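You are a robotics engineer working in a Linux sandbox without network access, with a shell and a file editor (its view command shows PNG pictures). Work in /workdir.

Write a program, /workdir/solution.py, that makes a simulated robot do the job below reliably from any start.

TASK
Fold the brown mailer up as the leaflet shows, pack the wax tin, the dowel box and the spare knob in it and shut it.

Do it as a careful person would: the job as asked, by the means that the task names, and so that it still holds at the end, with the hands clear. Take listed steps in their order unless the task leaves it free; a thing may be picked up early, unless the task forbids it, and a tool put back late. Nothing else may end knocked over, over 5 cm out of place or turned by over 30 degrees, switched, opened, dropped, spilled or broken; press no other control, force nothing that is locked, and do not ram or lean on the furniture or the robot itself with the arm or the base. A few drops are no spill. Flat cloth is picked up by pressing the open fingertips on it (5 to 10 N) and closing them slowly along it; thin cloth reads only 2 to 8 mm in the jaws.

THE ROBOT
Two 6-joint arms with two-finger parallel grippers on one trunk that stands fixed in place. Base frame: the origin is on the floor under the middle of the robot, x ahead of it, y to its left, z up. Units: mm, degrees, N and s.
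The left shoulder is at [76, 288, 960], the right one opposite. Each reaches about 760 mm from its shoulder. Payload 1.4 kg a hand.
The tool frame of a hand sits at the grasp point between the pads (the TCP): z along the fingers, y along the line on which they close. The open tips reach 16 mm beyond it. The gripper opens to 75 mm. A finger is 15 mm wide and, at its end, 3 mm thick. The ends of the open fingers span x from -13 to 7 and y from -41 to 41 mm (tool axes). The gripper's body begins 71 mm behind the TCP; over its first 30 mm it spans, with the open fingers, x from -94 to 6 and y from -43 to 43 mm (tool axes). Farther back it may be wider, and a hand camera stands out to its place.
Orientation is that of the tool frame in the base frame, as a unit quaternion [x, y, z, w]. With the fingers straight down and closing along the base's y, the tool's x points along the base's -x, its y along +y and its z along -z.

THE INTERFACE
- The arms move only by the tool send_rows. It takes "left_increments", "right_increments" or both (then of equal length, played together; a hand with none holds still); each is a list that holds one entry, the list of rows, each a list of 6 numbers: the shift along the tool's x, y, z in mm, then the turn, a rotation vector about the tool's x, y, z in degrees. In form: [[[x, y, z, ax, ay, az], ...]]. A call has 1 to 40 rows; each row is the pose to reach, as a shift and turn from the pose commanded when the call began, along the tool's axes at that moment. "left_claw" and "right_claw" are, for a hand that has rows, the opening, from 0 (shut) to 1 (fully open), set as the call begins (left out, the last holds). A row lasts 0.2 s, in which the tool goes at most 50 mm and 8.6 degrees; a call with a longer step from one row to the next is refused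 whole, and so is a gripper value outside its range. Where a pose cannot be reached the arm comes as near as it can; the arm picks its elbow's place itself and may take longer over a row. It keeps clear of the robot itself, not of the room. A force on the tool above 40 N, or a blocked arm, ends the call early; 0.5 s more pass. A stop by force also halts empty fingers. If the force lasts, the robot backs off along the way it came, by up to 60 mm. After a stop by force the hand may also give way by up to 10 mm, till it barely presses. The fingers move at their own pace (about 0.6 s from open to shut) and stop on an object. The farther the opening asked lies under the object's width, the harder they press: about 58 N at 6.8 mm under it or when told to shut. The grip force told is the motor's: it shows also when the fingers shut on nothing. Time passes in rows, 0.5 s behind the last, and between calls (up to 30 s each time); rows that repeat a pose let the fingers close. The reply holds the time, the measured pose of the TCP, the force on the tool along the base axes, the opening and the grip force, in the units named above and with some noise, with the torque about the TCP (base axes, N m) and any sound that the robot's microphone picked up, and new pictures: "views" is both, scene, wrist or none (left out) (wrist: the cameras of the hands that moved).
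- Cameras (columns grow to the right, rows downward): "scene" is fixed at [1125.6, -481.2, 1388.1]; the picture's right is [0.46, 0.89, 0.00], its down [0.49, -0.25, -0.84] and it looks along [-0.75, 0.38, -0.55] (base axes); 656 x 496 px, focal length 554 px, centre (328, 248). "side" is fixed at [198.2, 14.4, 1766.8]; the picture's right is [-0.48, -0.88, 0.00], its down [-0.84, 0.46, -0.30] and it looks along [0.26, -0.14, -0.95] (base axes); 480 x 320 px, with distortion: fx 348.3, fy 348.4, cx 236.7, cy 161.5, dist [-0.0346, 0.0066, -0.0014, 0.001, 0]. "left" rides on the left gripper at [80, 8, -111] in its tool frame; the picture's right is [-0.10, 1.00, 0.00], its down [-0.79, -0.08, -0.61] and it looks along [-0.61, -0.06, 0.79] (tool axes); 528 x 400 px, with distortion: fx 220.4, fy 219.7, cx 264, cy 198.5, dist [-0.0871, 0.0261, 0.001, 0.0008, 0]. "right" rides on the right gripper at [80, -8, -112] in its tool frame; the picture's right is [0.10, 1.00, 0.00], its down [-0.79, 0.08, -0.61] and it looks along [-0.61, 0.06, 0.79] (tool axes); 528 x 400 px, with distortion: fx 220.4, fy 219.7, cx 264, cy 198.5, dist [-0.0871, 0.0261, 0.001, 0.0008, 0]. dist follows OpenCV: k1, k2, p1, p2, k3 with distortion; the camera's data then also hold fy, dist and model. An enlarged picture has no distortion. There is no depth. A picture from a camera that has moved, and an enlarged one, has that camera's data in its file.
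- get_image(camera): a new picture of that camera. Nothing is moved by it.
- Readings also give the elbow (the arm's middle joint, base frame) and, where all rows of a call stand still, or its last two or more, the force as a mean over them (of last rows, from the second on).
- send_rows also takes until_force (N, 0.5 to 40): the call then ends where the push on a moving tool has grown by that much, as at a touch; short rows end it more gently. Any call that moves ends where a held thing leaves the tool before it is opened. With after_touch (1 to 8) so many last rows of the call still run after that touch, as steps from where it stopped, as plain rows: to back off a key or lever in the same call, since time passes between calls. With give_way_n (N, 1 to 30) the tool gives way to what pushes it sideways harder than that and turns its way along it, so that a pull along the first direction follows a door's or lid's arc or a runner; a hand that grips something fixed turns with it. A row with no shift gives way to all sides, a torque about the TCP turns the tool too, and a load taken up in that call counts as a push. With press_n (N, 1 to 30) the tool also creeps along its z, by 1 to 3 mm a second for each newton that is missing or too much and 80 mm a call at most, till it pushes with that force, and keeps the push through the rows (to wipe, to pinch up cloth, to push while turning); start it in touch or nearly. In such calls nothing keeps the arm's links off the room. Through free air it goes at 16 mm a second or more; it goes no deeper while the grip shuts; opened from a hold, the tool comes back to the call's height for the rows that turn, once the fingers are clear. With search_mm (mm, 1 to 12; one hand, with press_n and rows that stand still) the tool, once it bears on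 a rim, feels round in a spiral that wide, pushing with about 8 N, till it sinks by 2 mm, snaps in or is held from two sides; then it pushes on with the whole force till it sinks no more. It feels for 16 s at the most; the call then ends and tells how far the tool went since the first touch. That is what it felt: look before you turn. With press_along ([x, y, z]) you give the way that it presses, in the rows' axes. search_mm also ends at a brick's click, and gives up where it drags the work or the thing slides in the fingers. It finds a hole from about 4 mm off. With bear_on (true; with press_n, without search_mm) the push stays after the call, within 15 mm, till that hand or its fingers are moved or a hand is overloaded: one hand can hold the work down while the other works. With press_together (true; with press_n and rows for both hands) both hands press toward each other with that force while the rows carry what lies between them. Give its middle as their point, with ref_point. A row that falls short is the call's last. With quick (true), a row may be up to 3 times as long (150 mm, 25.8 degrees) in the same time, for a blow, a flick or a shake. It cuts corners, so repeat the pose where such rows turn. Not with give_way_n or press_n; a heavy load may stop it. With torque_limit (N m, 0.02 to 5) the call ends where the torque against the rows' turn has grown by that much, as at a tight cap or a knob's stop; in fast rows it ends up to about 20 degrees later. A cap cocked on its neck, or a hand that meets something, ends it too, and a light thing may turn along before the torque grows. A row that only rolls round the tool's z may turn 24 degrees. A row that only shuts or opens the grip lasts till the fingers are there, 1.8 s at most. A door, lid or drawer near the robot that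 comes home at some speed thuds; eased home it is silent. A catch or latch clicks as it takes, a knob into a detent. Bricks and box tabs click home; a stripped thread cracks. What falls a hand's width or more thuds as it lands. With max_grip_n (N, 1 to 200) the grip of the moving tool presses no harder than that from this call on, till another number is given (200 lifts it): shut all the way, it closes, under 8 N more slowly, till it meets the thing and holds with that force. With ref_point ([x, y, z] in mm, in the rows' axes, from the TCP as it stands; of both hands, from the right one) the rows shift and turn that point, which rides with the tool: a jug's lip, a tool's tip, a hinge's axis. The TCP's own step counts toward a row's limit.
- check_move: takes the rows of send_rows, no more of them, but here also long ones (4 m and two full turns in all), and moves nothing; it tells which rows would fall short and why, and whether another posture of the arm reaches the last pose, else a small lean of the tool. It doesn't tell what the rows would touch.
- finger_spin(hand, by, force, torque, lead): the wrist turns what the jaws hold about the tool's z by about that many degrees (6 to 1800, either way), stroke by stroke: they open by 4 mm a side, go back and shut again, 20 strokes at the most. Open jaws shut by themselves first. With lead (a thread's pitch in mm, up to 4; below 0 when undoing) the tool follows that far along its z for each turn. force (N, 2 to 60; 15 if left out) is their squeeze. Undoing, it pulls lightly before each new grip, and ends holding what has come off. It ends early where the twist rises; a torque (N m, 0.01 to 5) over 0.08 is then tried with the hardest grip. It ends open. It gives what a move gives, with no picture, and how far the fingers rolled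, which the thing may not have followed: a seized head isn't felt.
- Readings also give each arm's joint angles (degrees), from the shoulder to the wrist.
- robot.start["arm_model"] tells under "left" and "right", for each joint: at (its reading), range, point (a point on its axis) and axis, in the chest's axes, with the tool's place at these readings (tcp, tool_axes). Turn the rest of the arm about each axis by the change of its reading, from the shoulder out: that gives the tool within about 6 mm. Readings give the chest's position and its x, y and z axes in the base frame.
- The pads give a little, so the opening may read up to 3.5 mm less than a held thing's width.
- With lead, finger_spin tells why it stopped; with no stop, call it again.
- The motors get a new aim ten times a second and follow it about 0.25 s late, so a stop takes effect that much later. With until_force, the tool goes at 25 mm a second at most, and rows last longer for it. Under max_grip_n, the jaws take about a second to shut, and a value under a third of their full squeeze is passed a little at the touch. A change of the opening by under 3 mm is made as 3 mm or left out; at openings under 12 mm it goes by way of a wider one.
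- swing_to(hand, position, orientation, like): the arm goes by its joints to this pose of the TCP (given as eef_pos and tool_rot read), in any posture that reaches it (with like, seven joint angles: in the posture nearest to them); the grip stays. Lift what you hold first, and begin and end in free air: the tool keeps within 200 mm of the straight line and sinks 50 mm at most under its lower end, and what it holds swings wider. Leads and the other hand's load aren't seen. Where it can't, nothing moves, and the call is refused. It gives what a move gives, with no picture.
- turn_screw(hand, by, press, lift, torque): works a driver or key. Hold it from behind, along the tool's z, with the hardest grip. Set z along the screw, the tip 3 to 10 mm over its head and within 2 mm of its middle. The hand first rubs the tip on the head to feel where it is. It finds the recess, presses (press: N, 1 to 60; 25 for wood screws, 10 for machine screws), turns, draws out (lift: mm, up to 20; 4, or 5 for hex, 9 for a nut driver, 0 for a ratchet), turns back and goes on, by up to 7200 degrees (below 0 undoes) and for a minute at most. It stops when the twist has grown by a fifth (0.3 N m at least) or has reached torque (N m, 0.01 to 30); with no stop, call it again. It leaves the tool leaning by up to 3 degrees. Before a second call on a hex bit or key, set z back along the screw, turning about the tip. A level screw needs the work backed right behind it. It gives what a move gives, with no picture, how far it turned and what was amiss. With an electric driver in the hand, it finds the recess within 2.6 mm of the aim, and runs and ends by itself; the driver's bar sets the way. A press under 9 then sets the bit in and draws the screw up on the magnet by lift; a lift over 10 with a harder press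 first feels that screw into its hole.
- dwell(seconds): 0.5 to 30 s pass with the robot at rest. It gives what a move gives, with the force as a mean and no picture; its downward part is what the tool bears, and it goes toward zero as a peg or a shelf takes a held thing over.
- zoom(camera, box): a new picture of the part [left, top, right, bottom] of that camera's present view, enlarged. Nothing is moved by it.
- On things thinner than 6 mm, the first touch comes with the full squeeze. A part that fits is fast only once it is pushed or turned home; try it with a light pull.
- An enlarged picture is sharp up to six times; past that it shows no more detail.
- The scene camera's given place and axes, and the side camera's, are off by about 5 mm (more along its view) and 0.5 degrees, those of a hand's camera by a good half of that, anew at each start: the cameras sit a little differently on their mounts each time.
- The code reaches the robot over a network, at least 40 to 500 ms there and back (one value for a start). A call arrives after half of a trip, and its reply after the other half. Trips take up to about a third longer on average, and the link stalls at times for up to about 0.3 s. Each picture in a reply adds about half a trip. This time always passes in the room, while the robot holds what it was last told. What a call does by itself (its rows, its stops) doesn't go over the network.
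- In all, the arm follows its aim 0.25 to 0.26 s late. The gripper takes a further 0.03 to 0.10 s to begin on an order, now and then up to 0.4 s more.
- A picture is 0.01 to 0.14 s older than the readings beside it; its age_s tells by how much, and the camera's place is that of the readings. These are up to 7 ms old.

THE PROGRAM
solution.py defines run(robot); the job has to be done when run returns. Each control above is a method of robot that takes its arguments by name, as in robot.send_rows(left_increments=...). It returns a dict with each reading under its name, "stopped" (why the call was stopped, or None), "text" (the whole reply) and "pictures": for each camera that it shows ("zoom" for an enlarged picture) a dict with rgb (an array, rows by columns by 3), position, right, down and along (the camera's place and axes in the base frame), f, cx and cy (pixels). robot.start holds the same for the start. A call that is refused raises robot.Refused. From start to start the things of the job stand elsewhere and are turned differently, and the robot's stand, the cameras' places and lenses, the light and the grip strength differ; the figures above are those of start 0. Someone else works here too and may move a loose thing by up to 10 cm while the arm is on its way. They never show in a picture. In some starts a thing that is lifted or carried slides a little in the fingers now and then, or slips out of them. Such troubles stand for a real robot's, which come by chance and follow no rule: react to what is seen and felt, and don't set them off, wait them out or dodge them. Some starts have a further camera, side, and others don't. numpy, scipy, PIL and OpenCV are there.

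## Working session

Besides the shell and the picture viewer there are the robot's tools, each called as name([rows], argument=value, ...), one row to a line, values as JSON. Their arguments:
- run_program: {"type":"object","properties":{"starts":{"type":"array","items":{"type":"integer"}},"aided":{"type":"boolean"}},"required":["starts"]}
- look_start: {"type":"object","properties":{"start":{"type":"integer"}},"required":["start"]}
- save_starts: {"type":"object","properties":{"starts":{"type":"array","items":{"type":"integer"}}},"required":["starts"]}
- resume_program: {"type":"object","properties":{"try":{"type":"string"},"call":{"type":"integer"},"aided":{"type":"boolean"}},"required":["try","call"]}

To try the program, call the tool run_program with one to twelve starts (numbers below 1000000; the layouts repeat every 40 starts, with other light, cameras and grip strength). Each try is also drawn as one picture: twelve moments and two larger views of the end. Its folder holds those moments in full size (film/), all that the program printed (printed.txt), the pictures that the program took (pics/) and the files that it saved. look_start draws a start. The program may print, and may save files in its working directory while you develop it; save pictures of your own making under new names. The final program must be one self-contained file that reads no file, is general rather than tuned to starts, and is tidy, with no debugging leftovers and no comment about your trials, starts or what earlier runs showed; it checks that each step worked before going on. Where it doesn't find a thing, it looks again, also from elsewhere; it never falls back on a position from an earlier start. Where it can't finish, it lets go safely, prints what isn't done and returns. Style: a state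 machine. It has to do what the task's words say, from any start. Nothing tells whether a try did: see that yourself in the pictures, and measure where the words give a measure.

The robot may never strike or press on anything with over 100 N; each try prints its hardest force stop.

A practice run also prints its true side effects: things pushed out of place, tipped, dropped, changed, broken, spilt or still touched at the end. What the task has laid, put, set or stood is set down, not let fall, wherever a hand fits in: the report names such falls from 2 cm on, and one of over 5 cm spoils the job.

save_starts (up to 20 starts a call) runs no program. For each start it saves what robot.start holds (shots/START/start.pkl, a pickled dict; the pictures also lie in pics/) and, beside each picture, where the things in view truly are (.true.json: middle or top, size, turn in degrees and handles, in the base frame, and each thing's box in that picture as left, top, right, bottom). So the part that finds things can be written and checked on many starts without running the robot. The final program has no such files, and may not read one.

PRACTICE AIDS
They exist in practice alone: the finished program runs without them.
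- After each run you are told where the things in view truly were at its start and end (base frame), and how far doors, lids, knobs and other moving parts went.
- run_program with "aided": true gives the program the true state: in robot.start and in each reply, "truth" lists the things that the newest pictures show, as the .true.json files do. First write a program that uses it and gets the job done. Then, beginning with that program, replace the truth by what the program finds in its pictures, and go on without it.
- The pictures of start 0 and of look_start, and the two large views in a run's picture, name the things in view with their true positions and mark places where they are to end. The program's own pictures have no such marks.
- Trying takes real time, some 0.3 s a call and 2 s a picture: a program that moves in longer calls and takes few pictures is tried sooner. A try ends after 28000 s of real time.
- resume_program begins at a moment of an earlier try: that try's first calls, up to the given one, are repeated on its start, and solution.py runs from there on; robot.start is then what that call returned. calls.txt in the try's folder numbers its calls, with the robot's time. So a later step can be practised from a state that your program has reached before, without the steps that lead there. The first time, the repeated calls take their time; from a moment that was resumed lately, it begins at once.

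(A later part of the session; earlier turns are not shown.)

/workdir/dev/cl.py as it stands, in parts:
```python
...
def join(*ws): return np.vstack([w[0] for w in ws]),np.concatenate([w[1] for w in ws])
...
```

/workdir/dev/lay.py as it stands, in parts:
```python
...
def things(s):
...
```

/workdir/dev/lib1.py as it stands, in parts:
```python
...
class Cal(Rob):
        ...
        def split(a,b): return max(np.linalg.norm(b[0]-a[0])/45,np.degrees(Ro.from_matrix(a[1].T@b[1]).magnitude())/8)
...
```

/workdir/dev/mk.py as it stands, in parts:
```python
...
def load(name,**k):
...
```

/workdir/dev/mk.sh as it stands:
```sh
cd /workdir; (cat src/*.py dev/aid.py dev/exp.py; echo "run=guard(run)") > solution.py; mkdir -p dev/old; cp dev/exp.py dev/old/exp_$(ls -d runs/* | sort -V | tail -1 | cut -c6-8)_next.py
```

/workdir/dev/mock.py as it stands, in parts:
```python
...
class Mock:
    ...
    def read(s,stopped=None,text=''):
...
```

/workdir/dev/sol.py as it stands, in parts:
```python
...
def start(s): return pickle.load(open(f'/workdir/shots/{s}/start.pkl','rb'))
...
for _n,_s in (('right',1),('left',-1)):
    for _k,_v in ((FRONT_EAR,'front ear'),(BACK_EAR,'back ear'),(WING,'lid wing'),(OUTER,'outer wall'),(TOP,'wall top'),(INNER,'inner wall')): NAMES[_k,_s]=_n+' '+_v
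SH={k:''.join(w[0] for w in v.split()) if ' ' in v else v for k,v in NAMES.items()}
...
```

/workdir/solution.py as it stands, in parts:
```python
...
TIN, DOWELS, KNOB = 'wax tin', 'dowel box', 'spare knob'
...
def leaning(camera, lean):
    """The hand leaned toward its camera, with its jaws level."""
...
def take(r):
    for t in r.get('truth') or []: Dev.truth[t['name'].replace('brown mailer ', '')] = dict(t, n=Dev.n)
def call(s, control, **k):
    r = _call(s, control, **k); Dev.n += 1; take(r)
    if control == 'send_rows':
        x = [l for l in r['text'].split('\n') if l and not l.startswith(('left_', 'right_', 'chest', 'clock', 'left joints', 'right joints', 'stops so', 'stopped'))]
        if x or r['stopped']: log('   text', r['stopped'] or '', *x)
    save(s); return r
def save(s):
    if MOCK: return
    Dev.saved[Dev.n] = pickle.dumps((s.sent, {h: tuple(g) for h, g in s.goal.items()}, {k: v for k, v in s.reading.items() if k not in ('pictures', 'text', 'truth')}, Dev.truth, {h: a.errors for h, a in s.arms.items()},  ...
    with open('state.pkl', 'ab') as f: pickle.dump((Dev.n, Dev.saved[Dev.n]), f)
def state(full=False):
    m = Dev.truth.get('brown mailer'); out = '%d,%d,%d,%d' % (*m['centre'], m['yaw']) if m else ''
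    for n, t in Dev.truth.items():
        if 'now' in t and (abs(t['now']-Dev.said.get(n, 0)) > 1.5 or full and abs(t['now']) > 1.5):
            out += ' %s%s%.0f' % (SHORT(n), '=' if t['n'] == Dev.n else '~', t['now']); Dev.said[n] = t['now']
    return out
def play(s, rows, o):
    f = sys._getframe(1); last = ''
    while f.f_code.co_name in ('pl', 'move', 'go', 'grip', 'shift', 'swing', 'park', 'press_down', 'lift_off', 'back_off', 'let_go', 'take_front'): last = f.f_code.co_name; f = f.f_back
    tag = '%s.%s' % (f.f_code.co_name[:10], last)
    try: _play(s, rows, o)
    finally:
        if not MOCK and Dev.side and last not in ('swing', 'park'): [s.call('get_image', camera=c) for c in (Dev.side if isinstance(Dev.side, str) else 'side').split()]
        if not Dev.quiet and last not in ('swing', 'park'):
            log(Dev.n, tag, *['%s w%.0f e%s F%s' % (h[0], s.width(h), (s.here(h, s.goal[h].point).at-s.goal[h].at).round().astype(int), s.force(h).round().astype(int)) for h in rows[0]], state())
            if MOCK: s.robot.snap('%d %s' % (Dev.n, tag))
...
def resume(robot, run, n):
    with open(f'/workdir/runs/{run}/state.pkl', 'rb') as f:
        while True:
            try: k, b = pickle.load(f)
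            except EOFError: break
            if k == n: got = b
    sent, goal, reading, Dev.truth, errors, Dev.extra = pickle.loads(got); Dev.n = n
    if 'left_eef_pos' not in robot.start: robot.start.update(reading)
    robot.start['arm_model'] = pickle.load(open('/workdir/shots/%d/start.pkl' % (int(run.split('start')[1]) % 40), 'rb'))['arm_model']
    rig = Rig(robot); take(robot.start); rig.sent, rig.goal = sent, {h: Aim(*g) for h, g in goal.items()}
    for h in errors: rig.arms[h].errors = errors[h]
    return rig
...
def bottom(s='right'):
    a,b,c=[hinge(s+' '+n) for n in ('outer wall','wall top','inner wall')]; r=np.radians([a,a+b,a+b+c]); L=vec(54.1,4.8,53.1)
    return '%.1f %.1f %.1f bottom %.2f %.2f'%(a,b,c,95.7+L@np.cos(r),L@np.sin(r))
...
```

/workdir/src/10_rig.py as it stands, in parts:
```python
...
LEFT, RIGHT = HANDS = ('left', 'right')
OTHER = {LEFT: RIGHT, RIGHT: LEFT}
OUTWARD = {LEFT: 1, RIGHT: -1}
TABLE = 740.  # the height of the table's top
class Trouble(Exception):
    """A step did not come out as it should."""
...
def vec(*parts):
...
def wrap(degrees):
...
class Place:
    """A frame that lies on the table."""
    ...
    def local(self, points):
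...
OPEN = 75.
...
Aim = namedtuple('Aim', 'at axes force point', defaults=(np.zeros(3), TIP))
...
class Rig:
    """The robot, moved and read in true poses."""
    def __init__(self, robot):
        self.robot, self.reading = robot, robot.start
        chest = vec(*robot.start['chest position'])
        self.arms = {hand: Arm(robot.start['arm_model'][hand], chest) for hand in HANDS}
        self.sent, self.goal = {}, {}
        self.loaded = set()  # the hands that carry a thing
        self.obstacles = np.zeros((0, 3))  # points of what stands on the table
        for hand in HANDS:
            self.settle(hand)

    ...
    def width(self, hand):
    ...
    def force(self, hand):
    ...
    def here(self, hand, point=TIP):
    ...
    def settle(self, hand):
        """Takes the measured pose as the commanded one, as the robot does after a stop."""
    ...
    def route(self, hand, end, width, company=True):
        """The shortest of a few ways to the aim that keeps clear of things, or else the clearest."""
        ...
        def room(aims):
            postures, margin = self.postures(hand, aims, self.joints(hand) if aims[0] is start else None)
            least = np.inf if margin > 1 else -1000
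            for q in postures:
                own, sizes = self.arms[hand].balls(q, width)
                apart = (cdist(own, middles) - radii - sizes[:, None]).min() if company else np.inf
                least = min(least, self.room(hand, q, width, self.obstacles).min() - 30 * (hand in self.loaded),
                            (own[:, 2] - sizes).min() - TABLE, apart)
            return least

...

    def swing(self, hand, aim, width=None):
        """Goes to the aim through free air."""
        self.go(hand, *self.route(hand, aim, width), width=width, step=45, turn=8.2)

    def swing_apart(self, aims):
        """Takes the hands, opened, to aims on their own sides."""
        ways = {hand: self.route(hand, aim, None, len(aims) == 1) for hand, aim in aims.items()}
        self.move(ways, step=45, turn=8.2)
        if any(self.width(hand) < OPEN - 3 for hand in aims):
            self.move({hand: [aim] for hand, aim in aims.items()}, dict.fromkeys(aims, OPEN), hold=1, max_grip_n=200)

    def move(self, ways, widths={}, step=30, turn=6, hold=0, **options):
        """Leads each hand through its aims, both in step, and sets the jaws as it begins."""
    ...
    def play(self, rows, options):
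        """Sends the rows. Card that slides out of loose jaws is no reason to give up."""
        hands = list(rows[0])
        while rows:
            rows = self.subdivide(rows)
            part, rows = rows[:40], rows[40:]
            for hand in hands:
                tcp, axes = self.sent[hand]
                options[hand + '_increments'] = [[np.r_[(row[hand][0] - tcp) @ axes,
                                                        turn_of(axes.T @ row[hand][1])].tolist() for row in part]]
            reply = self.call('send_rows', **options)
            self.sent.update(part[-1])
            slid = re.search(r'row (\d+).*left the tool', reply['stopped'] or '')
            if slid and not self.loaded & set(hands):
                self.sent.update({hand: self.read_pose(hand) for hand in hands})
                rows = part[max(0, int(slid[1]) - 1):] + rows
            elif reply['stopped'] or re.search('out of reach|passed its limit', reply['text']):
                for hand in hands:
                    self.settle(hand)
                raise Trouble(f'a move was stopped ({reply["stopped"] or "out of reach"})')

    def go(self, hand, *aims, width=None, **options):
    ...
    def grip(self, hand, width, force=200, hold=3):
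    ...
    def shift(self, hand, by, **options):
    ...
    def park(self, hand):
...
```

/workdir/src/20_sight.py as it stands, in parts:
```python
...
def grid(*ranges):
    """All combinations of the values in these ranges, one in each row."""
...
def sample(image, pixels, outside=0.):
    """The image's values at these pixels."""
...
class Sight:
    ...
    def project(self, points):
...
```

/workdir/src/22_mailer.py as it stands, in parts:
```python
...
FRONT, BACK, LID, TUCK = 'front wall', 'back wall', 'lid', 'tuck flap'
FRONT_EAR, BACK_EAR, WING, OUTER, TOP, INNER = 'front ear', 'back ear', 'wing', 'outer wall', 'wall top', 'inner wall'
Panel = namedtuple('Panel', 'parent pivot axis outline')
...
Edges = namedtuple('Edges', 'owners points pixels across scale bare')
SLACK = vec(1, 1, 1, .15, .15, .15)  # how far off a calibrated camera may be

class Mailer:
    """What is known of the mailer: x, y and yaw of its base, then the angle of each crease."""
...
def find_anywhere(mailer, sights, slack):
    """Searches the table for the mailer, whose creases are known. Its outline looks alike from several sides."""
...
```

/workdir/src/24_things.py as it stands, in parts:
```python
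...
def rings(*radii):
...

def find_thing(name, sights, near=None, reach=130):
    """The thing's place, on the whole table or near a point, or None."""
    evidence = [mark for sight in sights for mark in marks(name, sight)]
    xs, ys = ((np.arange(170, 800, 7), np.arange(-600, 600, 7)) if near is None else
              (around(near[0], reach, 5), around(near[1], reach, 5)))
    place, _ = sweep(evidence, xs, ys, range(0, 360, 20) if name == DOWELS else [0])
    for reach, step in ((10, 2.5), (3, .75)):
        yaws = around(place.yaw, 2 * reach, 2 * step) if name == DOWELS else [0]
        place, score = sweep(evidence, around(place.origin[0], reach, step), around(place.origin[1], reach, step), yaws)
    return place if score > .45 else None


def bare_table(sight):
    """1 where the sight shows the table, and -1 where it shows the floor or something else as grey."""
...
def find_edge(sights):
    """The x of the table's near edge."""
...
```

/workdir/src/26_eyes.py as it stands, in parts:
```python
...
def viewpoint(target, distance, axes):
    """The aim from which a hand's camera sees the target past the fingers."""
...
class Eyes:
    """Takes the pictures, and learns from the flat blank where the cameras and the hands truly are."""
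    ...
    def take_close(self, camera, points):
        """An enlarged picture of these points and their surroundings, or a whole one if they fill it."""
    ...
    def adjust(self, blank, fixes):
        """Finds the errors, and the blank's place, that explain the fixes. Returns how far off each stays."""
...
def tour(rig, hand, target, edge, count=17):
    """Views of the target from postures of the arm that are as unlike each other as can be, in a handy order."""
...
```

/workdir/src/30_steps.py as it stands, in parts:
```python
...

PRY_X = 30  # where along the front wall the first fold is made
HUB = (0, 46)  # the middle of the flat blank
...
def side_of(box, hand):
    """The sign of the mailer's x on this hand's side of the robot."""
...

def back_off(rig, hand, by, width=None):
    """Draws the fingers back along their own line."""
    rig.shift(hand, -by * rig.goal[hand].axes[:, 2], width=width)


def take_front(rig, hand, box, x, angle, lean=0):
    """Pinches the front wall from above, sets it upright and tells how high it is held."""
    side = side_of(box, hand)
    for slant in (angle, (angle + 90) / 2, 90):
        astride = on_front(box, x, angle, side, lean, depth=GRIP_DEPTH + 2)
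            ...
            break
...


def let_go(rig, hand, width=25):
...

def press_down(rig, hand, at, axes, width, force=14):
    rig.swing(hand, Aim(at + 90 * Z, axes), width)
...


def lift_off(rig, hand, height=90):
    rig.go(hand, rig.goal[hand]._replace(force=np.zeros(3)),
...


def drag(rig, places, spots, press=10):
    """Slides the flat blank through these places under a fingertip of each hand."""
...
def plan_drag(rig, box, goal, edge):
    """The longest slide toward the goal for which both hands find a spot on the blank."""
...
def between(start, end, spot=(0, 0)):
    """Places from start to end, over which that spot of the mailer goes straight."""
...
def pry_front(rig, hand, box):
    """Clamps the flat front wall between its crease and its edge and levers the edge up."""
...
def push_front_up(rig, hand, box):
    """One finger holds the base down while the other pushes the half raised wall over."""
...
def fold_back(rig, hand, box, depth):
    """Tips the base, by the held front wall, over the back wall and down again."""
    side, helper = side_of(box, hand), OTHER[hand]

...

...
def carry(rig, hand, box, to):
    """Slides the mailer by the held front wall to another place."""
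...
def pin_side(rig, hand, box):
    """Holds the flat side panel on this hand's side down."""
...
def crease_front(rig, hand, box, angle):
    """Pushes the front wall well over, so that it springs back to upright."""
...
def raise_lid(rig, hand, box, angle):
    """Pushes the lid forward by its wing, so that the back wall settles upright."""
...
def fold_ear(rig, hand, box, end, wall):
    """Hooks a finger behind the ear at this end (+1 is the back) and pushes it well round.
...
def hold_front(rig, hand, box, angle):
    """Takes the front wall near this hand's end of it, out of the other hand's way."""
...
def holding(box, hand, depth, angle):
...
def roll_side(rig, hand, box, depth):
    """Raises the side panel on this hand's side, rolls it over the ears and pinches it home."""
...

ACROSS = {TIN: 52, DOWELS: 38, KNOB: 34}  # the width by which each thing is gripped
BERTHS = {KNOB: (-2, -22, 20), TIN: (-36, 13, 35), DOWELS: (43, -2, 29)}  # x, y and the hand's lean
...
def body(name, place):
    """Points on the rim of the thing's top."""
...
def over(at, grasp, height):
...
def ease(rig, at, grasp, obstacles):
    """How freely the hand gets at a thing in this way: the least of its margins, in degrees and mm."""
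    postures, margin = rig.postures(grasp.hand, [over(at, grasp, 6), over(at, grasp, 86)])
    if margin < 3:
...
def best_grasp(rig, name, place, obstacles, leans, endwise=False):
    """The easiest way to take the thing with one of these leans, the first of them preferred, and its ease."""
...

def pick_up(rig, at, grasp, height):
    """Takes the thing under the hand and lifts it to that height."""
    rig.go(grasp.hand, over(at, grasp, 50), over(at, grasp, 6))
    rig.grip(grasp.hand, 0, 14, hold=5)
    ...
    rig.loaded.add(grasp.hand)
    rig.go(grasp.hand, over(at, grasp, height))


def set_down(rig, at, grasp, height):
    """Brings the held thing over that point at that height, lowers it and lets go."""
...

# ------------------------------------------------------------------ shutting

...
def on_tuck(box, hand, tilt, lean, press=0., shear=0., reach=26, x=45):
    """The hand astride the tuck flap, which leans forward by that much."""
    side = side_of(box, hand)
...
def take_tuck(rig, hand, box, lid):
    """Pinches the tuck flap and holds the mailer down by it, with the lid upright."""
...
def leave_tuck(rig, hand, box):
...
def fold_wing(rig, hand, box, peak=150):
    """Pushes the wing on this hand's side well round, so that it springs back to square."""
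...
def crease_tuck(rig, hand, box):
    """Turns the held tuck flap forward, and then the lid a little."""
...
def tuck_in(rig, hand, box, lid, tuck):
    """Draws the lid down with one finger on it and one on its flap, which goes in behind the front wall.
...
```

```bash
cd /workdir && python3 - <<'EOF'
p='/workdir/src/10_rig.py'; s=open(p).read()
s=s.replace(""".min() - 30 * (hand in self.loaded),
                            (own[:, 2] - sizes).min() - TABLE, apart)""",""".min(), apart,
                            (own[:, 2] - sizes).min() - TABLE)""")
s=s.replace('''    def swing(self, hand, aim, width=None):
        """Goes to the aim through free air."""
        self.go(hand, *self.route(hand, aim, width), width=width, step=45, turn=8.2)
''','''    def swing(self, hand, aim, width=None, hold=0):
        """Goes to the aim through free air."""
        self.go(hand, *self.route(hand, aim, width), width=width, step=45, turn=8.2, hold=hold)
''')
s=s.replace("""        self.move(ways, step=45, turn=8.2)
        if any(self.width(hand) < OPEN - 3 for hand in aims):
            self.move({hand: [aim] for hand, aim in aims.items()}, dict.fromkeys(aims, OPEN), hold=1, max_grip_n=200)
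""","""        self.move(ways, step=45, turn=8.2)
        self.move({hand: [aim] for hand, aim in aims.items()}, dict.fromkeys(aims, OPEN), hold=1, max_grip_n=200)
""")
s=s.replace("""        self.loaded = set()  # the hands that carry a thing""","""        self.loaded = set()  # the hands that carry a thing""")
open(p,'w').write(s)
p='/workdir/src/30_steps.py'; s=open(p).read()
a=s.index("def set_down("); b=s.index("# ------------------------------------------------------------------ shutting")
s=s[:a]+'''def set_down(rig, at, grasp):
    """Lowers the held thing onto the point under it and lets go."""
    hand, floor = grasp.hand, at[2] - TABLE
    if rig.width(hand) < grasp.across - 12:
        raise Trouble('the thing has slipped out of the jaws')
    rig.go(hand, over(at, grasp, rig.goal[hand].at[2] - TABLE), over(at, grasp, floor + 13), over(at, grasp, floor + 5))
    rig.loaded.discard(hand)
    rig.grip(hand, grasp.across + 8, hold=2)
    rig.go(hand, over(at, grasp, OVER_WALLS))


'''+s[b:]
s=s.replace("ACROSS = {TIN","LOW, OVER_WALLS = 48, 84  # the heights at which things are carried\nACROSS = {TIN")
s=s.replace("over(at, grasp, 86)]","over(at, grasp, OVER_WALLS)]")
s=s.replace('''def pick_up(rig, at, grasp, height):
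    """Takes the thing under the hand and lifts it to that height."""
    rig.go(grasp.hand, over(at, grasp, 50), over(at, grasp, 6))''','''def pick_up(rig, at, grasp):
    """Takes the thing under the hand and lifts it."""
    rig.go(grasp.hand, over(at, grasp, LOW), over(at, grasp, 6))''').replace("rig.go(grasp.hand, over(at, grasp, height))","rig.go(grasp.hand, over(at, grasp, LOW))")
open(p,'w').write(s)
EOF
cat > src/40_job.py <<'EOF'


# ------------------------------------------------------------------ the job

MIDDLE = vec(390, 20, 770)  # of the room in which the mailer is worked on
FOLDING = Place(385, 0, -90)  # where the mailer stands from the ears on, with its front toward the robot
LATCHED = {OUTER: 89.5, TOP: 87, INNER: 93}
PLEASING = .35  # the least agreement between the mailer and the pictures


class Stuck(Exception):
    """The job cannot go on."""


def lookout(hand, variant=0):
    """From where a hand's camera looks at the mailer."""
    camera, lean, distance = ((118, 27, 470), (150, 14, 480), (95, 34, 480))[variant]
    return viewpoint(MIDDLE, distance, leaning(camera * OUTWARD[hand], lean))


def astray(box, goal, distance, turn):
    return np.linalg.norm(box.origin - goal.origin) > distance or abs(wrap(box.yaw - goal.yaw)) > turn


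class Job:
    """The state machine. A state that finds its goal met names the next one; else it works, looks and stays."""

    def __init__(self, robot):
        self.rig = Rig(robot)
        self.eyes, self.mailer = Eyes(self.rig), Mailer()
        self.edge = None  # the x of the table's near edge
        self.sights = []  # the newest pictures
        self.things, self.packed = {}, []  # where the things on the table are, and those in the mailer
        self.unsure = {}  # the creases that have been worked on since the last look, and the range of each
        self.taken = None  # the grasp of the thing that is carried, and where it was taken
        self.tries = Counter()

    def run(self):
        state = self.survey
        try:
            while state:
                try:
                    state = state()
                except (Trouble, self.rig.robot.Refused) as trouble:
                    print(f'In "{state.__name__}": {trouble}.')
                    self.recover()
            print('The mailer is folded, packed and shut.')
        except Stuck as stuck:
            self.free_hands()
            print(f'Not done: could not {stuck}; the mailer is not packed and shut.')

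    def attempt(self, what, tries, creases=()):
        """Counts a try at something. The creases that it moves are given with their lowest, likely and highest angle."""
        self.tries[what] += 1
        if self.tries[what] > tries:
            raise Stuck(what)
        self.unsure.update(creases)

    # ---- looking

    def glance(self, hands, reach=35):
        """Follows the mailer in new pictures, from these hands as they are and from the fixed cameras."""
        mailer = copy.deepcopy(self.mailer)
        for crease, (_, likely, _) in self.unsure.items():
            mailer[crease] = likely
        points = np.r_[mailer.points(), self.mailer.points()]
        self.sights = [self.eyes.take_close(camera, points) for camera in (*hands, *self.eyes.stands)]
        return self.accept(mailer, reach)

    def accept(self, mailer, reach):
        spans = {crease: (low, high) for crease, (low, _, high) in self.unsure.items()}
        if track(mailer, self.sights, reach, spans) < PLEASING:
            return False
        self.mailer, self.unsure = mailer, {}
        self.note_obstacles()
        return True

    def look(self, reach=35):
        """Takes the hands away and finds the mailer, from elsewhere and on the whole table if need be."""
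        self.rig.swing_apart({hand: lookout(hand) for hand in HANDS})
        if self.glance(HANDS, reach):
            return
        for variant in range(3):
            self.rig.swing_apart({hand: lookout(hand, variant) for hand in HANDS})
            self.sights = [self.eyes.take(camera) for camera in (*HANDS, *self.eyes.stands)]
            mailer = copy.deepcopy(self.mailer)
            for crease, angles in self.unsure.items():
                mailer[crease] = angles[(1, 0, 2)[variant]]
            find_anywhere(mailer, self.sights, SLACK)
            if self.accept(mailer, 30):
                return
        raise Stuck('find the mailer')

    def look_for_things(self):
        """Finds the things that aren't packed yet, looking from further places until all are seen."""
        missing, sights = [name for name in BERTHS if name not in self.packed and name not in self.things], []
        for x, y, lean in ((400, 340, 4), (600, 300, 22), (420, 120, 10), (420, 500, 10)):
            if not missing:
                break
            self.rig.swing_apart({hand: viewpoint(vec(x, y * OUTWARD[hand], TABLE), 440, leaning(
                165 * OUTWARD[hand], lean)) for hand in HANDS})
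            sights += [self.eyes.take(camera) for camera in (*HANDS, *(() if sights else self.eyes.stands))]
            found = {name: find_thing(name, sights) for name in missing}
            self.things.update({name: place for name, place in found.items() if place})
            missing = [name for name in missing if name not in self.things]
            self.table_sights = sights
        if missing:
            raise Stuck(f'find the {missing[0]}')
        self.note_obstacles()

    def note_obstacles(self, but=None):
        self.rig.obstacles = np.concatenate(
            [self.mailer.points()] + [body(name, place) for name, place in self.things.items() if name != but])

    # ---- getting out of trouble

    def free_hands(self):
        """Puts a carried thing back, opens the jaws and draws the hands away."""
        rig = self.rig
        steps = []
        if self.taken and rig.loaded:
            grasp, at = self.taken
            steps += [lambda: rig.swing(grasp.hand, over(at, grasp, LOW)), lambda: set_down(rig, at, grasp)]
        for hand in HANDS:
            steps += [lambda hand=hand: self.release(hand)]
        for step in steps + [lambda: rig.swing_apart({hand: lookout(hand) for hand in HANDS})]:
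            try:
                step()
            except (Trouble, rig.robot.Refused):
                pass
        self.taken = None

    def release(self, hand):
        rig = self.rig
        rig.loaded.discard(hand)
        rig.settle(hand)
        if rig.goal[hand].at[2] < TABLE + 230:
            rig.grip(hand, min(OPEN, rig.width(hand) + 18), hold=2)
            rig.shift(hand, 25 * Z - 55 * rig.goal[hand].axes[:, 2])

    def recover(self):
        while True:
            self.attempt('keep the arms from being stopped', 12)
            self.free_hands()
            try:
                return self.look(60) if self.edge else None
            except (Trouble, self.rig.robot.Refused):
                pass

    # ---- getting ready

    def survey(self):
        """Finds the flat blank with cameras that are not yet calibrated."""
        self.attempt('find the blank', 5)
        turn, self.edge = self.tries['find the blank'], None
        if turn == 1:
            sights = [self.eyes.develop(camera, picture) for camera, picture in self.rig.robot.start['pictures'].items()]
        else:
            self.rig.swing_apart({hand: lookout(hand, turn % 3) for hand in HANDS})
            sights = [self.eyes.take(camera) for camera in (*HANDS, *self.eyes.stands)]
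        stands = [sight for sight in sights if sight.camera not in HANDS]
        find_anywhere(self.mailer, sights if turn > 2 else stands, ROUGH_SLACK if turn > 2 else STAND_DOUBT[18:])
        fixes = [self.eyes.fix(self.mailer, sight, 9 * (sight.camera in HANDS)) for sight in sights]
        self.sights = [sight for sight, fix in zip(sights, fixes) if fix]
        self.fixes = [fix for fix in fixes if fix]
        return self.calibrate if len(self.fixes) > 1 else self.survey

    def calibrate(self):
        """Looks at the blank from many postures of each arm, which tells where the hands truly are."""
        rig, eyes, fixes = self.rig, self.eyes, self.fixes
        self.attempt('calibrate the arms', 3)
        eyes.adjust(self.mailer, fixes)
        self.note_obstacles()

        def add(camera):
            sight = eyes.take(camera)
            fix = eyes.fix(self.mailer, sight, 9 if sum(fix.mount.camera == camera for fix in fixes) < 3 else 3)
            if fix:
                fixes.append(fix)
                self.sights.append(sight)
                eyes.adjust(self.mailer, fixes)

        for hand in HANDS:
            rig.park(OTHER[hand])
            for aim in tour(rig, hand, self.mailer.box.at(*HUB), find_edge(self.sights)) + [lookout(hand)]:
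                rig.swing(hand, aim, OPEN, hold=2)
                add(hand)
        rig.swing_apart({hand: lookout(hand) for hand in HANDS})
        for camera in (*HANDS, *eyes.stands):
            add(camera)
        good = Counter(fix.mount.camera for fix, miss in zip(fixes, eyes.adjust(self.mailer, fixes)) if miss < 6)
        if min(good[hand] for hand in HANDS) < 12 or sum(good.values()) < .85 * len(fixes):
            return self.survey
        self.edge = find_edge(self.sights)
        return self.clear

    def prying_place(self):
        """Where the blank lies while its long walls are raised, with its front away from the robot."""
        return Place(max(410, self.edge + 120), 110, 100)

    def out_of_the_way(self, at, name):
        """By how much a thing at this point clears the room that the blank and the hands need."""
        hubs = [place.at(*HUB) for place in between(self.mailer.box, self.prying_place(), HUB)]
        hubs += [vec(self.edge + 110, hub[1], TABLE) for hub in hubs] + [vec(380, 150, TABLE)]
        return min(cdist([at], hubs).min() - 250 - ACROSS[name] / 2, abs(at[1]) - 405)

    def clear(self):
        """Sets the three things aside, where the blank does not sweep them and they can be taken later."""
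        self.look_for_things()
        for name, place in self.things.items():
            self.note_obstacles(but=name)
            if self.out_of_the_way(place.origin, name) < 0 or self.packing_grasp(name, place)[1] < 12:
                self.attempt(f'set the {name} aside', 4)
                self.set_aside(name)
                return self.clear
        self.look()
        return self.align

    # ---- moving the things

    def packing_grasp(self, name, place):
        return best_grasp(self.rig, name, place, self.rig.obstacles, [BERTHS[name][2]])

    def fetch(self, name, choose):
        """Looks at the thing from close by, and picks it up with the grasp that choose gives for its place."""
        rig = self.rig
        self.note_obstacles(but=name)
        place = self.things.pop(name)
        for _ in range(3):
            grasp, ease = choose(name, place)
            if ease < 3:
                raise Trouble(f'no hand gets at the {name}')
            rig.swing(grasp.hand, over(place.origin, grasp, OVER_WALLS), OPEN, hold=2)
            seen = find_thing(name, [self.eyes.take(grasp.hand)], place.origin)
            if seen is None:
                raise Trouble(f'the {name} is not where it was')
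            if not astray(seen, place, 12, 10):
                grasp = grasp._replace(camera=grasp.camera + wrap(seen.yaw - place.yaw))
                self.taken = grasp, seen.origin
                pick_up(rig, seen.origin, grasp)
                return grasp, seen
            place = seen
        raise Trouble(f'the {name} does not stay put')

    def free_spot(self, name, hand):
        """A place on the bare table, out of the way and apart from the other things."""
        others = [place.origin for other, place in self.things.items() if other != name] + [vec(0, 0, 0)]
        rim = np.c_[rings(25, 60), np.zeros(24)]

        def merit(at):
            bare = np.max([sample(bare_table(sight), sight.project(at + rim)) for sight in self.table_sights], 0)
            return (min(self.out_of_the_way(at, name), 15) + min(cdist([at], others).min() - 135, 0)
                    - 100 * (bare < .5).mean() - np.linalg.norm(at[:2] - (430, 430 * OUTWARD[hand])) / 15)

        xs = np.arange(max(330, self.edge + 70), 560, 20)
        return max(grid(xs, OUTWARD[hand] * np.arange(415, 500, 15), [TABLE]), key=merit)

    def set_aside(self, name):
        rig = self.rig
        grasp, place = self.fetch(name, lambda name, place: best_grasp(
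            rig, name, place, rig.obstacles, (22, 10, 0, 30, 38, -12, -24), endwise=True))
        spot = self.free_spot(name, grasp.hand)
        turned = lambda camera: Place(*spot[:2], place.yaw + camera - grasp.camera if name == DOWELS else 0)

        def merit(camera):
            later = self.packing_grasp(name, turned(camera))[1] if name == DOWELS else np.inf
            return min(ease(rig, spot, grasp._replace(camera=camera), rig.obstacles), later) - abs(
                wrap(camera - grasp.camera)) / 60

        camera = max(np.arange(45, 230, 15) * OUTWARD[grasp.hand], key=merit)
        rig.swing(grasp.hand, over(spot, grasp._replace(camera=camera), LOW))
        set_down(rig, spot, grasp._replace(camera=camera))
        self.things[name], self.taken = turned(camera), None

    # ---- folding

    def align(self):
        """Slides and turns the flat blank to where its front wall can be lifted."""
        goal = self.prying_place()
        if not astray(self.mailer.box, goal, 25, 7):
            return self.pry
        self.attempt('turn the blank', 14)
        places, spots = plan_drag(self.rig, self.mailer.box, goal, self.edge)
        drag(self.rig, places, spots)
        self.mailer.box = places[-1]
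        self.look(70)
        return self.align

    def pry(self):
        """Gives the front wall its first bend."""
        if self.mailer[FRONT] > 15:
            return self.raise_front
        box = self.mailer.box
        if astray(box, self.prying_place(), 70, 18) or box.at(*HUB)[0] < self.edge + 45:
            return self.align
        self.attempt('lift the front wall', 8, {FRONT: (0, 12, 50)})
        pry_front(self.rig, LEFT, box)
        self.look()
        return self.pry

    def raise_front(self):
        if self.mailer[FRONT] > 45:
            return self.raise_back
        if self.mailer[FRONT] < 12:
            return self.pry
        self.attempt('raise the front wall', 4, {FRONT: (0, 62, 100)})
        push_front_up(self.rig, LEFT, self.mailer.box)
        self.look()
        return self.raise_front

    def raise_back(self):
        """Folds the back wall and, in the same grip, turns the mailer most of the way round."""
        if self.mailer[BACK] > 45:
            return self.turn
        rig, box = self.rig, self.mailer.box
        self.attempt('raise the back wall', 3, {FRONT: (10, 42, 100), BACK: (0, 71, 100)})
        depth = take_front(rig, LEFT, box, PRY_X, self.mailer[FRONT])
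        self.mailer.box = box = carry(rig, LEFT, box, Place(max(420, self.edge + 120), 110, 100))
        fold_back(rig, LEFT, box, depth)
        self.mailer.box = carry(rig, LEFT, box, Place(max(365, self.edge + 70), 170, -105))
        let_go(rig, LEFT, 50)
        self.look()
        return self.raise_back

    def turn(self):
        """Brings the mailer to the middle, with its front toward the robot."""
        if not astray(self.mailer.box, FOLDING, 25, 8):
            return self.square_front
        self.bring_back()
        return self.turn

    def bring_back(self):
        box, front = self.mailer.box, self.mailer[FRONT]
        self.attempt('bring the mailer to the middle', 6, {FRONT: (front - 25, front, 100)})
        hand = LEFT if box.origin[1] > -30 else RIGHT
        take_front(self.rig, hand, box, side_of(box, hand) * PRY_X, front)
        self.mailer.box = carry(self.rig, hand, box, FOLDING)
        let_go(self.rig, hand, 50)
        self.look()

    def square_front(self):
        if self.mailer[FRONT] > 78:
            return self.ears
        box = self.mailer.box
        self.attempt('fold the front wall upright', 3, {FRONT: (20, 88, 110)})
        pin_side(self.rig, RIGHT, box)
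        crease_front(self.rig, LEFT, box, self.mailer[FRONT])
        lift_off(self.rig, RIGHT)
        self.look()
        return self.square_front

    def ears(self):
        rig, box = self.rig, self.mailer.box
        for hand in HANDS:
            side = side_of(box, hand)
            ears = [(end, (ear, side)) for end, ear in ((1, BACK_EAR), (-1, FRONT_EAR)) if self.mailer[ear, side] < 80]
            if ears:
                self.attempt(f'fold the {hand} ears', 3,
                             {FRONT: (60, 84, 100), **{ear: (-20, 91, 130) for _, ear in ears}})
                depth = hold_front(rig, OTHER[hand], box, self.mailer[FRONT])
                rig.go(OTHER[hand], holding(box, OTHER[hand], depth, 80))
                for end, _ in ears:
                    fold_ear(rig, hand, box, end, self.mailer[BACK] if end > 0 else 80)
                let_go(rig, OTHER[hand], 40)
                self.look()
                return self.ears
        return self.square_back

    def square_back(self):
        if self.mailer[BACK] > 81:
            return self.sides
        box = self.mailer.box
        self.attempt('fold the back wall upright', 3, {BACK: (50, 84, 100)})
        hold_front(self.rig, LEFT, box, self.mailer[FRONT])
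        raise_lid(self.rig, RIGHT, box, self.mailer[BACK])
        let_go(self.rig, LEFT, 40)
        self.look()
        return self.square_back

    def sides(self):
        rig, box = self.rig, self.mailer.box
        for hand in (RIGHT, LEFT):
            side = side_of(box, hand)
            if self.mailer[OUTER, side] < 82 or self.mailer[TOP, side] + self.mailer[INNER, side] < 165:
                self.attempt(f'roll the {hand} side wall in', 3, {
                    (OUTER, side): (0, 89.5, 95), (TOP, side): (0, 87, 90), (INNER, side): (0, 93, 105),
                    FRONT: (75, 90, 95), BACK: (75, 88, 95)})
                roll_side(rig, hand, box, hold_front(rig, OTHER[hand], box, self.mailer[FRONT]))
                let_go(rig, OTHER[hand], 40)
                self.look()
                return self.sides
        return self.pack

    # ---- packing and shutting

    def pack(self):
        name = next((name for name in BERTHS if name not in self.packed), None)
        if astray(self.mailer.box, FOLDING, 35, 12):
            self.bring_back()
            return self.pack
        if name is None:
            return self.wings
        self.look_for_things()
        self.attempt(f'pack the {name}', 6)
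        self.note_obstacles(but=name)
        if self.packing_grasp(name, self.things[name])[1] < 6:
            self.set_aside(name)
            return self.pack
        rig, (x, y, _) = self.rig, BERTHS[name]
        grasp, _ = self.fetch(name, self.packing_grasp)
        box, hand = self.mailer.box, grasp.hand
        grasp = grasp._replace(camera=box.yaw - 90)
        rig.swing(hand, over(box.at(side_of(box, hand) * 200, y), grasp, LOW))
        rig.go(hand, over(box.at(side_of(box, hand) * 160, y), grasp, OVER_WALLS), over(box.at(x, y), grasp, OVER_WALLS),
               hold=2)
        if not self.glance([hand], 20) or astray(self.mailer.box, box, 20, 10):
            raise Trouble('the mailer is not where it was')
        set_down(rig, self.mailer.box.at(x, y, 1.6), grasp._replace(camera=self.mailer.box.yaw - 90))
        self.taken = None
        self.look()
        place = find_thing(name, self.sights, self.mailer.box.at(x, y), 60)
        if place and (abs(self.mailer.box.local(place.origin)[:2]) < (80, 45)).all():
            self.packed.append(name)
        return self.pack

    def tilt(self):
        """How far the lid is on its way from upright to shut."""
        return self.mailer[BACK] + self.mailer[LID] - 90

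    def wings(self):
        rig, box = self.rig, self.mailer.box
        for hand in (RIGHT, LEFT):
            wing = WING, side_of(box, hand)
            if self.mailer[wing] < 82:
                self.attempt(f'fold the {hand} wing', 3, {LID: (-25, 0, 25), wing: (0, 95, 130)})
                take_tuck(rig, OTHER[hand], box, self.tilt())
                fold_wing(rig, hand, box)
                leave_tuck(rig, OTHER[hand], box)
                self.look()
                return self.wings
        return self.tuck

    def tuck(self):
        if self.mailer[TUCK] > 50:
            return self.shut
        box = self.mailer.box
        self.attempt('fold the tuck flap', 3, {LID: (-35, -5, 25), TUCK: (-10, 66, 110)})
        take_tuck(self.rig, RIGHT, box, self.tilt())
        crease_tuck(self.rig, RIGHT, box)
        self.look()
        return self.tuck

    def shut(self):
        if self.tilt() > 85 and self.mailer[TUCK] > 80:
            return None
        self.attempt('shut the lid', 4, {LID: (-20, 90, 92), TUCK: (40, 89, 125)})
        tuck_in(self.rig, RIGHT, self.mailer.box, self.tilt(), self.mailer[TUCK])
        self.look()
        return self.shut


def run(robot):
    Job(robot).run()
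EOF
cat > dev/aid.py <<'EOF'


# ================= dev overlay
import sys, pickle, os, time
np.set_printoptions(precision=1, suppress=True, linewidth=220)
LOG = open('log.txt', 'w')
def log(*a): print(*a, file=LOG, flush=True)
_print = print
def print(*a): _print(*a); log('>>', *a)
NAMES={FRONT:'front wall',BACK:'back wall',LID:'lid',TUCK:'tuck flap'}
for _n,_s in (('right',1),('left',-1)):
    for _k,_v in ((FRONT_EAR,'front ear'),(BACK_EAR,'back ear'),(WING,'lid wing'),(OUTER,'outer wall'),(TOP,'wall top'),(INNER,'inner wall')): NAMES[_k,_s]=_n+' '+_v
SH={k:''.join(w[0] for w in v.split()) if ' ' in v else v for k,v in NAMES.items()}
class Dev:
    n = 0; truth = {}; said = {}; film = ''; verbose = True; job = None; t0 = time.time(); looks = 0; pics = []; override = True; stop = None; offset = None; shown = {}
_call, _play = Rig.call, Rig.play
def take(r):
    for t in r.get('truth') or []: Dev.truth[t['name'].replace('brown mailer ', '')] = dict(t, n=Dev.n)
def call(s, control, **k):
    r = _call(s, control, **k); Dev.n += 1; take(r)
    if control == 'send_rows':
        x = [l[:110] for l in r['text'].split('\n') if l and not l.startswith(('left_', 'right_', 'chest', 'clock', 'left joints', 'right joints', 'stops so', 'stopped'))]
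        if x or r['stopped']: log('   text', Dev.n, (r['stopped'] or '')[:150], *x)
    return r
def changes():
    m = Dev.truth.get('brown mailer'); out = '%d,%d,%d' % (*m['centre'][:2], m['yaw']) if m else ''
    for k, n in NAMES.items():
        t = Dev.truth.get(n)
        if t and abs(t['now']-Dev.said.get(n, 0)) > 1.5: out += ' %s=%.0f' % (SH[k], t['now']); Dev.said[n] = t['now']
    return out
def play(s, rows, o):
    f = sys._getframe(1); last = ''
    while f.f_code.co_name in ('move', 'go', 'grip', 'shift', 'swing', 'swing_apart', 'park', 'press_down', 'lift_off', 'back_off', 'let_go', 'take_front'): last = f.f_code.co_name; f = f.f_back
    tag = '%s.%s' % (f.f_code.co_name[:10], last)
    try: _play(s, rows, o)
    finally:
        if last not in ('swing', 'park', 'swing_apart'):
            for c in Dev.film.split(): s.call('get_image', camera=c)
            log('  .', Dev.n, tag, *['%s w%.0f e%s F%s' % (h[0], s.width(h), (s.here(h, s.goal[h].point).at-s.goal[h].at).round().astype(int), s.force(h).round().astype(int)) for h in rows[0]], changes() if Dev.film else '')
Rig.call, Rig.play = call, play
def pack_sight(s):
    return dict(camera=s.camera, picture={k: (cv2.imencode('.png', v)[1] if k == 'rgb' else v) for k, v in s.picture.items()}, tint=s.table_tint, pose=s.first, mount=tuple(s.mount))
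_develop = Eyes.develop
def develop(self, camera, picture):
    s = _develop(self, camera, picture); s.picture = picture; s.first = (s.position, s.axes); s.n = Dev.n
    if not Dev.job.edge: dump('cal', dict(sight=pack_sight(s), truth=Dev.truth))
    return s
Eyes.develop = develop
def dump(name, x):
    with open(name + '.pkl', 'ab') as f: pickle.dump(x, f)
_accept = Job.accept
def accept(job, mailer, reach):
    before, unsure, t0 = mailer.state.copy(), dict(job.unsure), time.time(); global track
    _track = track; got = []
    def tr(*a): got.append(_track(*a)); return got[0]
    track = tr
    try: ok = _accept(job, mailer, reach)
    finally: track = _track
    first = min(s.n for s in job.sights); Dev.looks += 1
    fresh = {n: t for n, t in Dev.truth.items() if t['n'] >= first}
    dump('looks', dict(k=Dev.looks, n=Dev.n, before=before, unsure=unsure, reach=reach, after=mailer.state.copy(), truth=Dev.truth, fresh=list(fresh), sights=[pack_sight(s) for s in job.sights], offset=Dev.offset))
    out = 'LOOK %d n%d t%d q%.2f %.0f,%.0f,%.1f' % (Dev.looks, Dev.n, job.rig.reading['clock'], got[0], *mailer.state[:3])
    if 'brown mailer' in fresh:
        t = fresh['brown mailer']; true = vec(*t['centre'][:2], t['yaw']); d = mailer.state[:3] - true; d[2] = wrap(d[2])
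        if Dev.offset is None and ok: Dev.offset = d.copy(); out += ' offset%s' % d
        d = d - (Dev.offset if Dev.offset is not None else 0); out += ' d%s' % d
        if Dev.override and (np.abs(d).max() > 7 or not ok) and not t.get('tilt'): mailer.state[:3] -= d; out += ' POSE!'
    for k, n in NAMES.items():
        if n in fresh:
            now = fresh[n]['now']; e = mailer[k] - now
            if abs(e) > 4 or abs(now - Dev.shown.get(k, 0)) > 3: out += ' %s=%.0f%+.0f' % (SH[k], now, e); Dev.shown[k] = now
            if Dev.override and (abs(e) > 9 or not ok): mailer[k] = now; out += '!'
        elif k in unsure or abs(mailer[k] - Dev.shown.get(k, 0)) > 3: out += ' %s~%.0f' % (SH[k], mailer[k]); Dev.shown[k] = mailer[k]
    if Dev.override and 'brown mailer' in fresh and not fresh['brown mailer'].get('tilt'): job.mailer, job.unsure, ok = mailer, {}, True; job.note_obstacles()
    log(out, '(%.0fs)' % (time.time() - t0)); return ok
Job.accept = accept
_find_thing = find_thing
def find_thing(name, sights, *a):
    p = _find_thing(name, sights, *a); t = Dev.truth.get(name)
    dump('things', dict(name=name, args=a, truth=t, sights=[pack_sight(s) for s in sights]))
    log('  thing', name, len(sights), p and '%.0f,%.0f,%.0f' % (*p.origin[:2], p.yaw), *([p.origin[:2] - t['centre'][:2] - (Dev.offset[:2] if Dev.offset is not None else 0), 'yaw%.0f' % wrap(p.yaw - t['yaw']) if name == DOWELS else ''] if p and t else [t and t['centre']])); return p
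find_thing.__name__ = 'find_thing'
STATES = 'survey calibrate clear align pry raise_front raise_back turn square_front ears square_back sides pack wings tuck shut'.split()
def snapshot(job):
    r = job.rig
    return dict(sent=r.sent, goal={h: tuple(g) for h, g in r.goal.items()}, reading={k: v for k, v in r.reading.items() if k not in ('pictures', 'text', 'truth')}, errors=job.eyes.errors, tints=job.eyes.tints, state=job.mailer.state, edge=job.edge, things={n: (*p.origin[:2], p.yaw) for n, p in job.things.items()}, packed=job.packed, unsure=job.unsure, tries=job.tries, dev=(Dev.truth, Dev.offset, Dev.looks, Dev.shown))
def wrap_state(name):
    f = getattr(Job, name)
    def g(job):
        if Dev.stop and name in Dev.stop.split(): log('stop at', name, Dev.n); dump('state', (Dev.n, name, snapshot(job))); return None
        if getattr(Dev, 'last', None) != Dev.n: dump('state', (Dev.n, name, snapshot(job))); Dev.last = Dev.n
        n = Dev.n
        try: return f(job)
        finally:
            if Dev.n > n: log('STATE %s %d..%d t%d real%d' % (name, n, Dev.n, job.rig.reading['clock'], time.time() - Dev.t0))
            if name == 'calibrate' and job.edge:
                m = job.eyes.adjust(job.mailer, job.fixes); log('cal edge', job.edge, Counter(f.mount.camera for f in job.fixes), 'miss', np.percentile(m, (50, 90, 100)))
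    g.__name__ = name; setattr(Job, name, g)
for _n in STATES:
    if hasattr(Job, _n): wrap_state(_n)
def begin(robot):
    take(robot.start); Dev.job = Job(robot); return Dev.job
def resume(robot, run, n):
    with open(f'/workdir/runs/{run}/state.pkl', 'rb') as f:
        while True:
            k, name, x = pickle.load(f)
            if k == n: break
    first = pickle.load(open(f'/workdir/runs/{run}/start.pkl', 'rb')); now = dict(robot.start); robot.start.update(first); Dev.n = n
    pickle.dump(first, open('start.pkl', 'wb'))
    job = Dev.job = Job(robot); r = job.rig; r.reading = x['reading']; r.sent, r.goal = x['sent'], {h: Aim(*g) for h, g in x['goal'].items()}
    for c, e in x['errors'].items(): job.eyes.errors[c][:] = e
    job.eyes.tints, job.mailer.state, job.edge, job.packed, job.unsure, job.tries = x['tints'], x['state'], x['edge'], x['packed'], x['unsure'], x['tries']
    job.things = {k: Place(*p) for k, p in x['things'].items()}; Dev.truth, Dev.offset, Dev.looks, Dev.shown = x['dev']; job.note_obstacles()
    job.survey = getattr(job, name); return job
def guard(f):
    def g(robot):
        if robot.start.get('clock', 1) == 0: pickle.dump(dict(robot.start), open('start.pkl', 'wb'))
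        try: f(robot)
        except Exception as e:
            import traceback; log(''.join('%s:%d ' % (t.name, t.lineno) for t in traceback.extract_tb(e.__traceback__)), repr(e))
        log('END n%d t%d real%d' % (Dev.n, Dev.job.rig.reading['clock'], time.time() - Dev.t0))
    return g
EOF
cat > dev/exp.py <<'EOF'
def run(robot):
    Dev.stop='pry'
    begin(robot).run()
EOF
cat > dev/l.sh <<'EOF'
# usage: l.sh N [all]  - the log of the N newest runs
for d in $(ls -d /workdir/runs/* | sort -V | tail -${1:-1}); do echo "## $(basename $d)"; if [ -z "$2" ]; then grep -v '^  \.' $d/log.txt; else cat $d/log.txt; fi | cut -c1-210; done
EOF
sh dev/mk.sh; python3 -c "import ast;ast.parse(open('solution.py').read())"
```

```text
(no output)
```

run_program(starts=[3], aided=true)

```text
start 3: the program crashed; ended at 143 s after 80 calls; force stops 0; side effects: none; picture: runs/056_start3/film.png
truly, at the start (base frame, mm): brown mailer middle [489.0, -19.0, 741.0], turned -82.0 degrees; wax tin middle [566.0, 342.0, 750.0], turned -134.0 degrees; brown mailer inside top [493.0, -18.0, 742.0], turned -82.0 degrees; dowel box middle [570.0, -324.0, 750.0], turned -114.0 degrees; spare knob middle [504.0, -441.0, 751.0], turned 94.0 degrees; brown mailer left front ear middle [392.0, 86.0, 741.0], turned to -0.0 degrees (shut 90.0, open 0.0); brown mailer left outer wall middle [472.0, 103.0, 741.0], turned to 0.0 degrees (shut 90.0, open 0.0); brown mailer left wall top middle [468.0, 132.0, 741.0], turned to 0.0 degrees (shut 90.0, open 0.0); brown mailer front wall middle [408.0, -31.0, 741.0], turned to 0.0 degrees (shut 90.0, open 0.0); brown mailer right front ear middle [426.0, -147.0, 741.0], turned to -0.0 degrees (shut 90.0, open 0.0);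 brown mailer left inner wall middle [463.0, 161.0, 741.0], turned to 0.0 degrees (shut 90.0, open 0.0); brown mailer right wall top middle [511.0, -169.0, 741.0], turned to 0.0 degrees (shut 90.0, open 0.0); brown mailer right inner wall middle [515.0, -198.0, 741.0], turned to 0.0 degrees (shut 90.0, open 0.0); brown mailer right outer wall middle [507.0, -140.0, 741.0], turned to 0.0 degrees (shut 90.0, open 0.0); brown mailer left back ear middle [553.0, 110.0, 741.0], turned to 0.0 degrees (shut 90.0, open 0.0); brown mailer back wall middle [572.0, -7.0, 741.0], turned to -0.0 degrees (shut 90.0, open 0.0)
truly, at the end (base frame, mm): brown mailer middle [489.0, -19.0, 741.0], turned -82.0 degrees; wax tin middle [566.0, 342.0, 750.0], turned -134.0 degrees; brown mailer inside top [493.0, -18.0, 742.0], turned -82.0 degrees; dowel box middle [570.0, -324.0, 750.0], turned -114.0 degrees; spare knob middle [504.0, -441.0, 751.0], turned 94.0 degrees; brown mailer right front ear middle [426.0, -147.0, 741.0], turned to -0.0 degrees (shut 90.0, open 0.0); brown mailer left front ear middle [392.0, 86.0, 741.0], turned to -0.0 degrees (shut 90.0, open 0.0); brown mailer front wall middle [408.0, -31.0, 741.0], turned to 0.0 degrees (shut 90.0, open 0.0); brown mailer left inner wall middle [463.0, 161.0, 741.0], turned to 0.0 degrees (shut 90.0, open 0.0); brown mailer left wall top middle [468.0, 132.0, 741.0], turned to 0.0 degrees (shut 90.0, open 0.0); brown mailer left outer wall middle [472.0, 103.0, 741.0], turned to 0.0 degrees (shut 90.0, open 0.0); brown mailer right outer wall middle [507.0, -140.0, 741.0], turned to 0.0 degrees (shut 90.0, open 0.0); brown mailer right wall top middle [511.0, -169.0, 741.0], turned to 0.0 degrees (shut 90.0, open 0.0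); brown mailer right inner wall middle [515.0, -198.0, 741.0], turned to 0.0 degrees (shut 90.0, open 0.0); brown mailer left back ear middle [553.0, 110.0, 741.0], turned to 0.0 degrees (shut 90.0, open 0.0); brown mailer right back ear middle [587.0, -124.0, 741.0], turned to 0.0 degrees (shut 90.0, open 0.0)
truly, parts that move: brown mailer left front ear turns from 90 (shut) to 0 (open) degrees: -0 at the start, -0 to -0 on the way, -0 at the end; brown mailer left outer wall turns from 90 (shut) to 0 (open) degrees: 0 at the start, 0 to 0 on the way, 0 at the end; brown mailer left wall top turns from 90 (shut) to 0 (open) degrees: 0 at the start, 0 to 0 on the way, 0 at the end; brown mailer front wall turns from 90 (shut) to 0 (open) degrees: 0 at the start, 0 to 0 on the way, 0 at the end; brown mailer right front ear turns from 90 (shut) to 0 (open) degrees: -0 at the start, -0 to -0 on the way, -0 at the end; brown mailer left inner wall turns from 90 (shut) to 0 (open) degrees: 0 at the start, 0 to 0 on the way, 0 at the end; brown mailer right wall top turns from 90 (shut) to 0 (open) degrees: 0 at the start, 0 to 0 on the way, 0 at the end; brown mailer right inner wall turns from 90 (shut) to 0 (open) degrees: 0 at the start, 0 to 0 on the way, 0 at the end
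Traceback (most recent call last):
  File "solution.py", line 1976, in g
    try: f(robot)
         ~^^^^^^^
  File "solution.py", line 1983, in run
    begin(robot).run()
    ~~~~~~~~~~~~~~~~^^
  File "solution.py", line 1438, in run
    state = state()
  File "solution.py", line 1953, in g
    if Dev.n > n: log('STATE %s %d..%d t%d real%d' % (name, n, Dev.n, job.rig.reading['clock'], time.time() - Dev.t0))
                  ~~~^^^^^^^^^^^^^^^^^^^^^^^^^^^^^^^^^^^^^^^^^^^^^^^^^^^^^^^^^^^^^^^^^^^^^^^^^^^^^^^^^^^^^^^^^^^^^^^^^
  File "solution.py", line 1865, in log
    def log(*a): print(*a, file=LOG, flush=True)
                 ~~~~~^^^^^^^^^^^^^^^^^^^^^^^^^^
TypeError: print() got an unexpected keyword argument 'file'

During handling of the above exception, another exception occurred:

Traceback (most recent call last):
  File "solution.py", line 1978, in g
    import traceback; log(''.join('%s:%d ' % (t.name, t.lineno) for t in traceback.extract_tb(e.__traceback__)), repr(e))
                      ~~~^^^^^^^^^^^^^^^^^^^^^^^^^^^^^^^^^^^^^^^^^^^^^^^^^^^^^^^^^^^^^^^^^^^^^^^^^^^^^^^^^^^^^^^^^^^^^^^^
  File "solution.py", line 1865, in log
    def log(*a): print(*a, file=LOG, flush=True)
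                 ~~~~~^^^^^^^^^^^^^^^^^^^^^^^^^^
TypeError: print() got an unexpected keyword argument 'file'
```

```bash
cd /workdir; sh dev/l.sh 1
```

```text
## 056_start3
```

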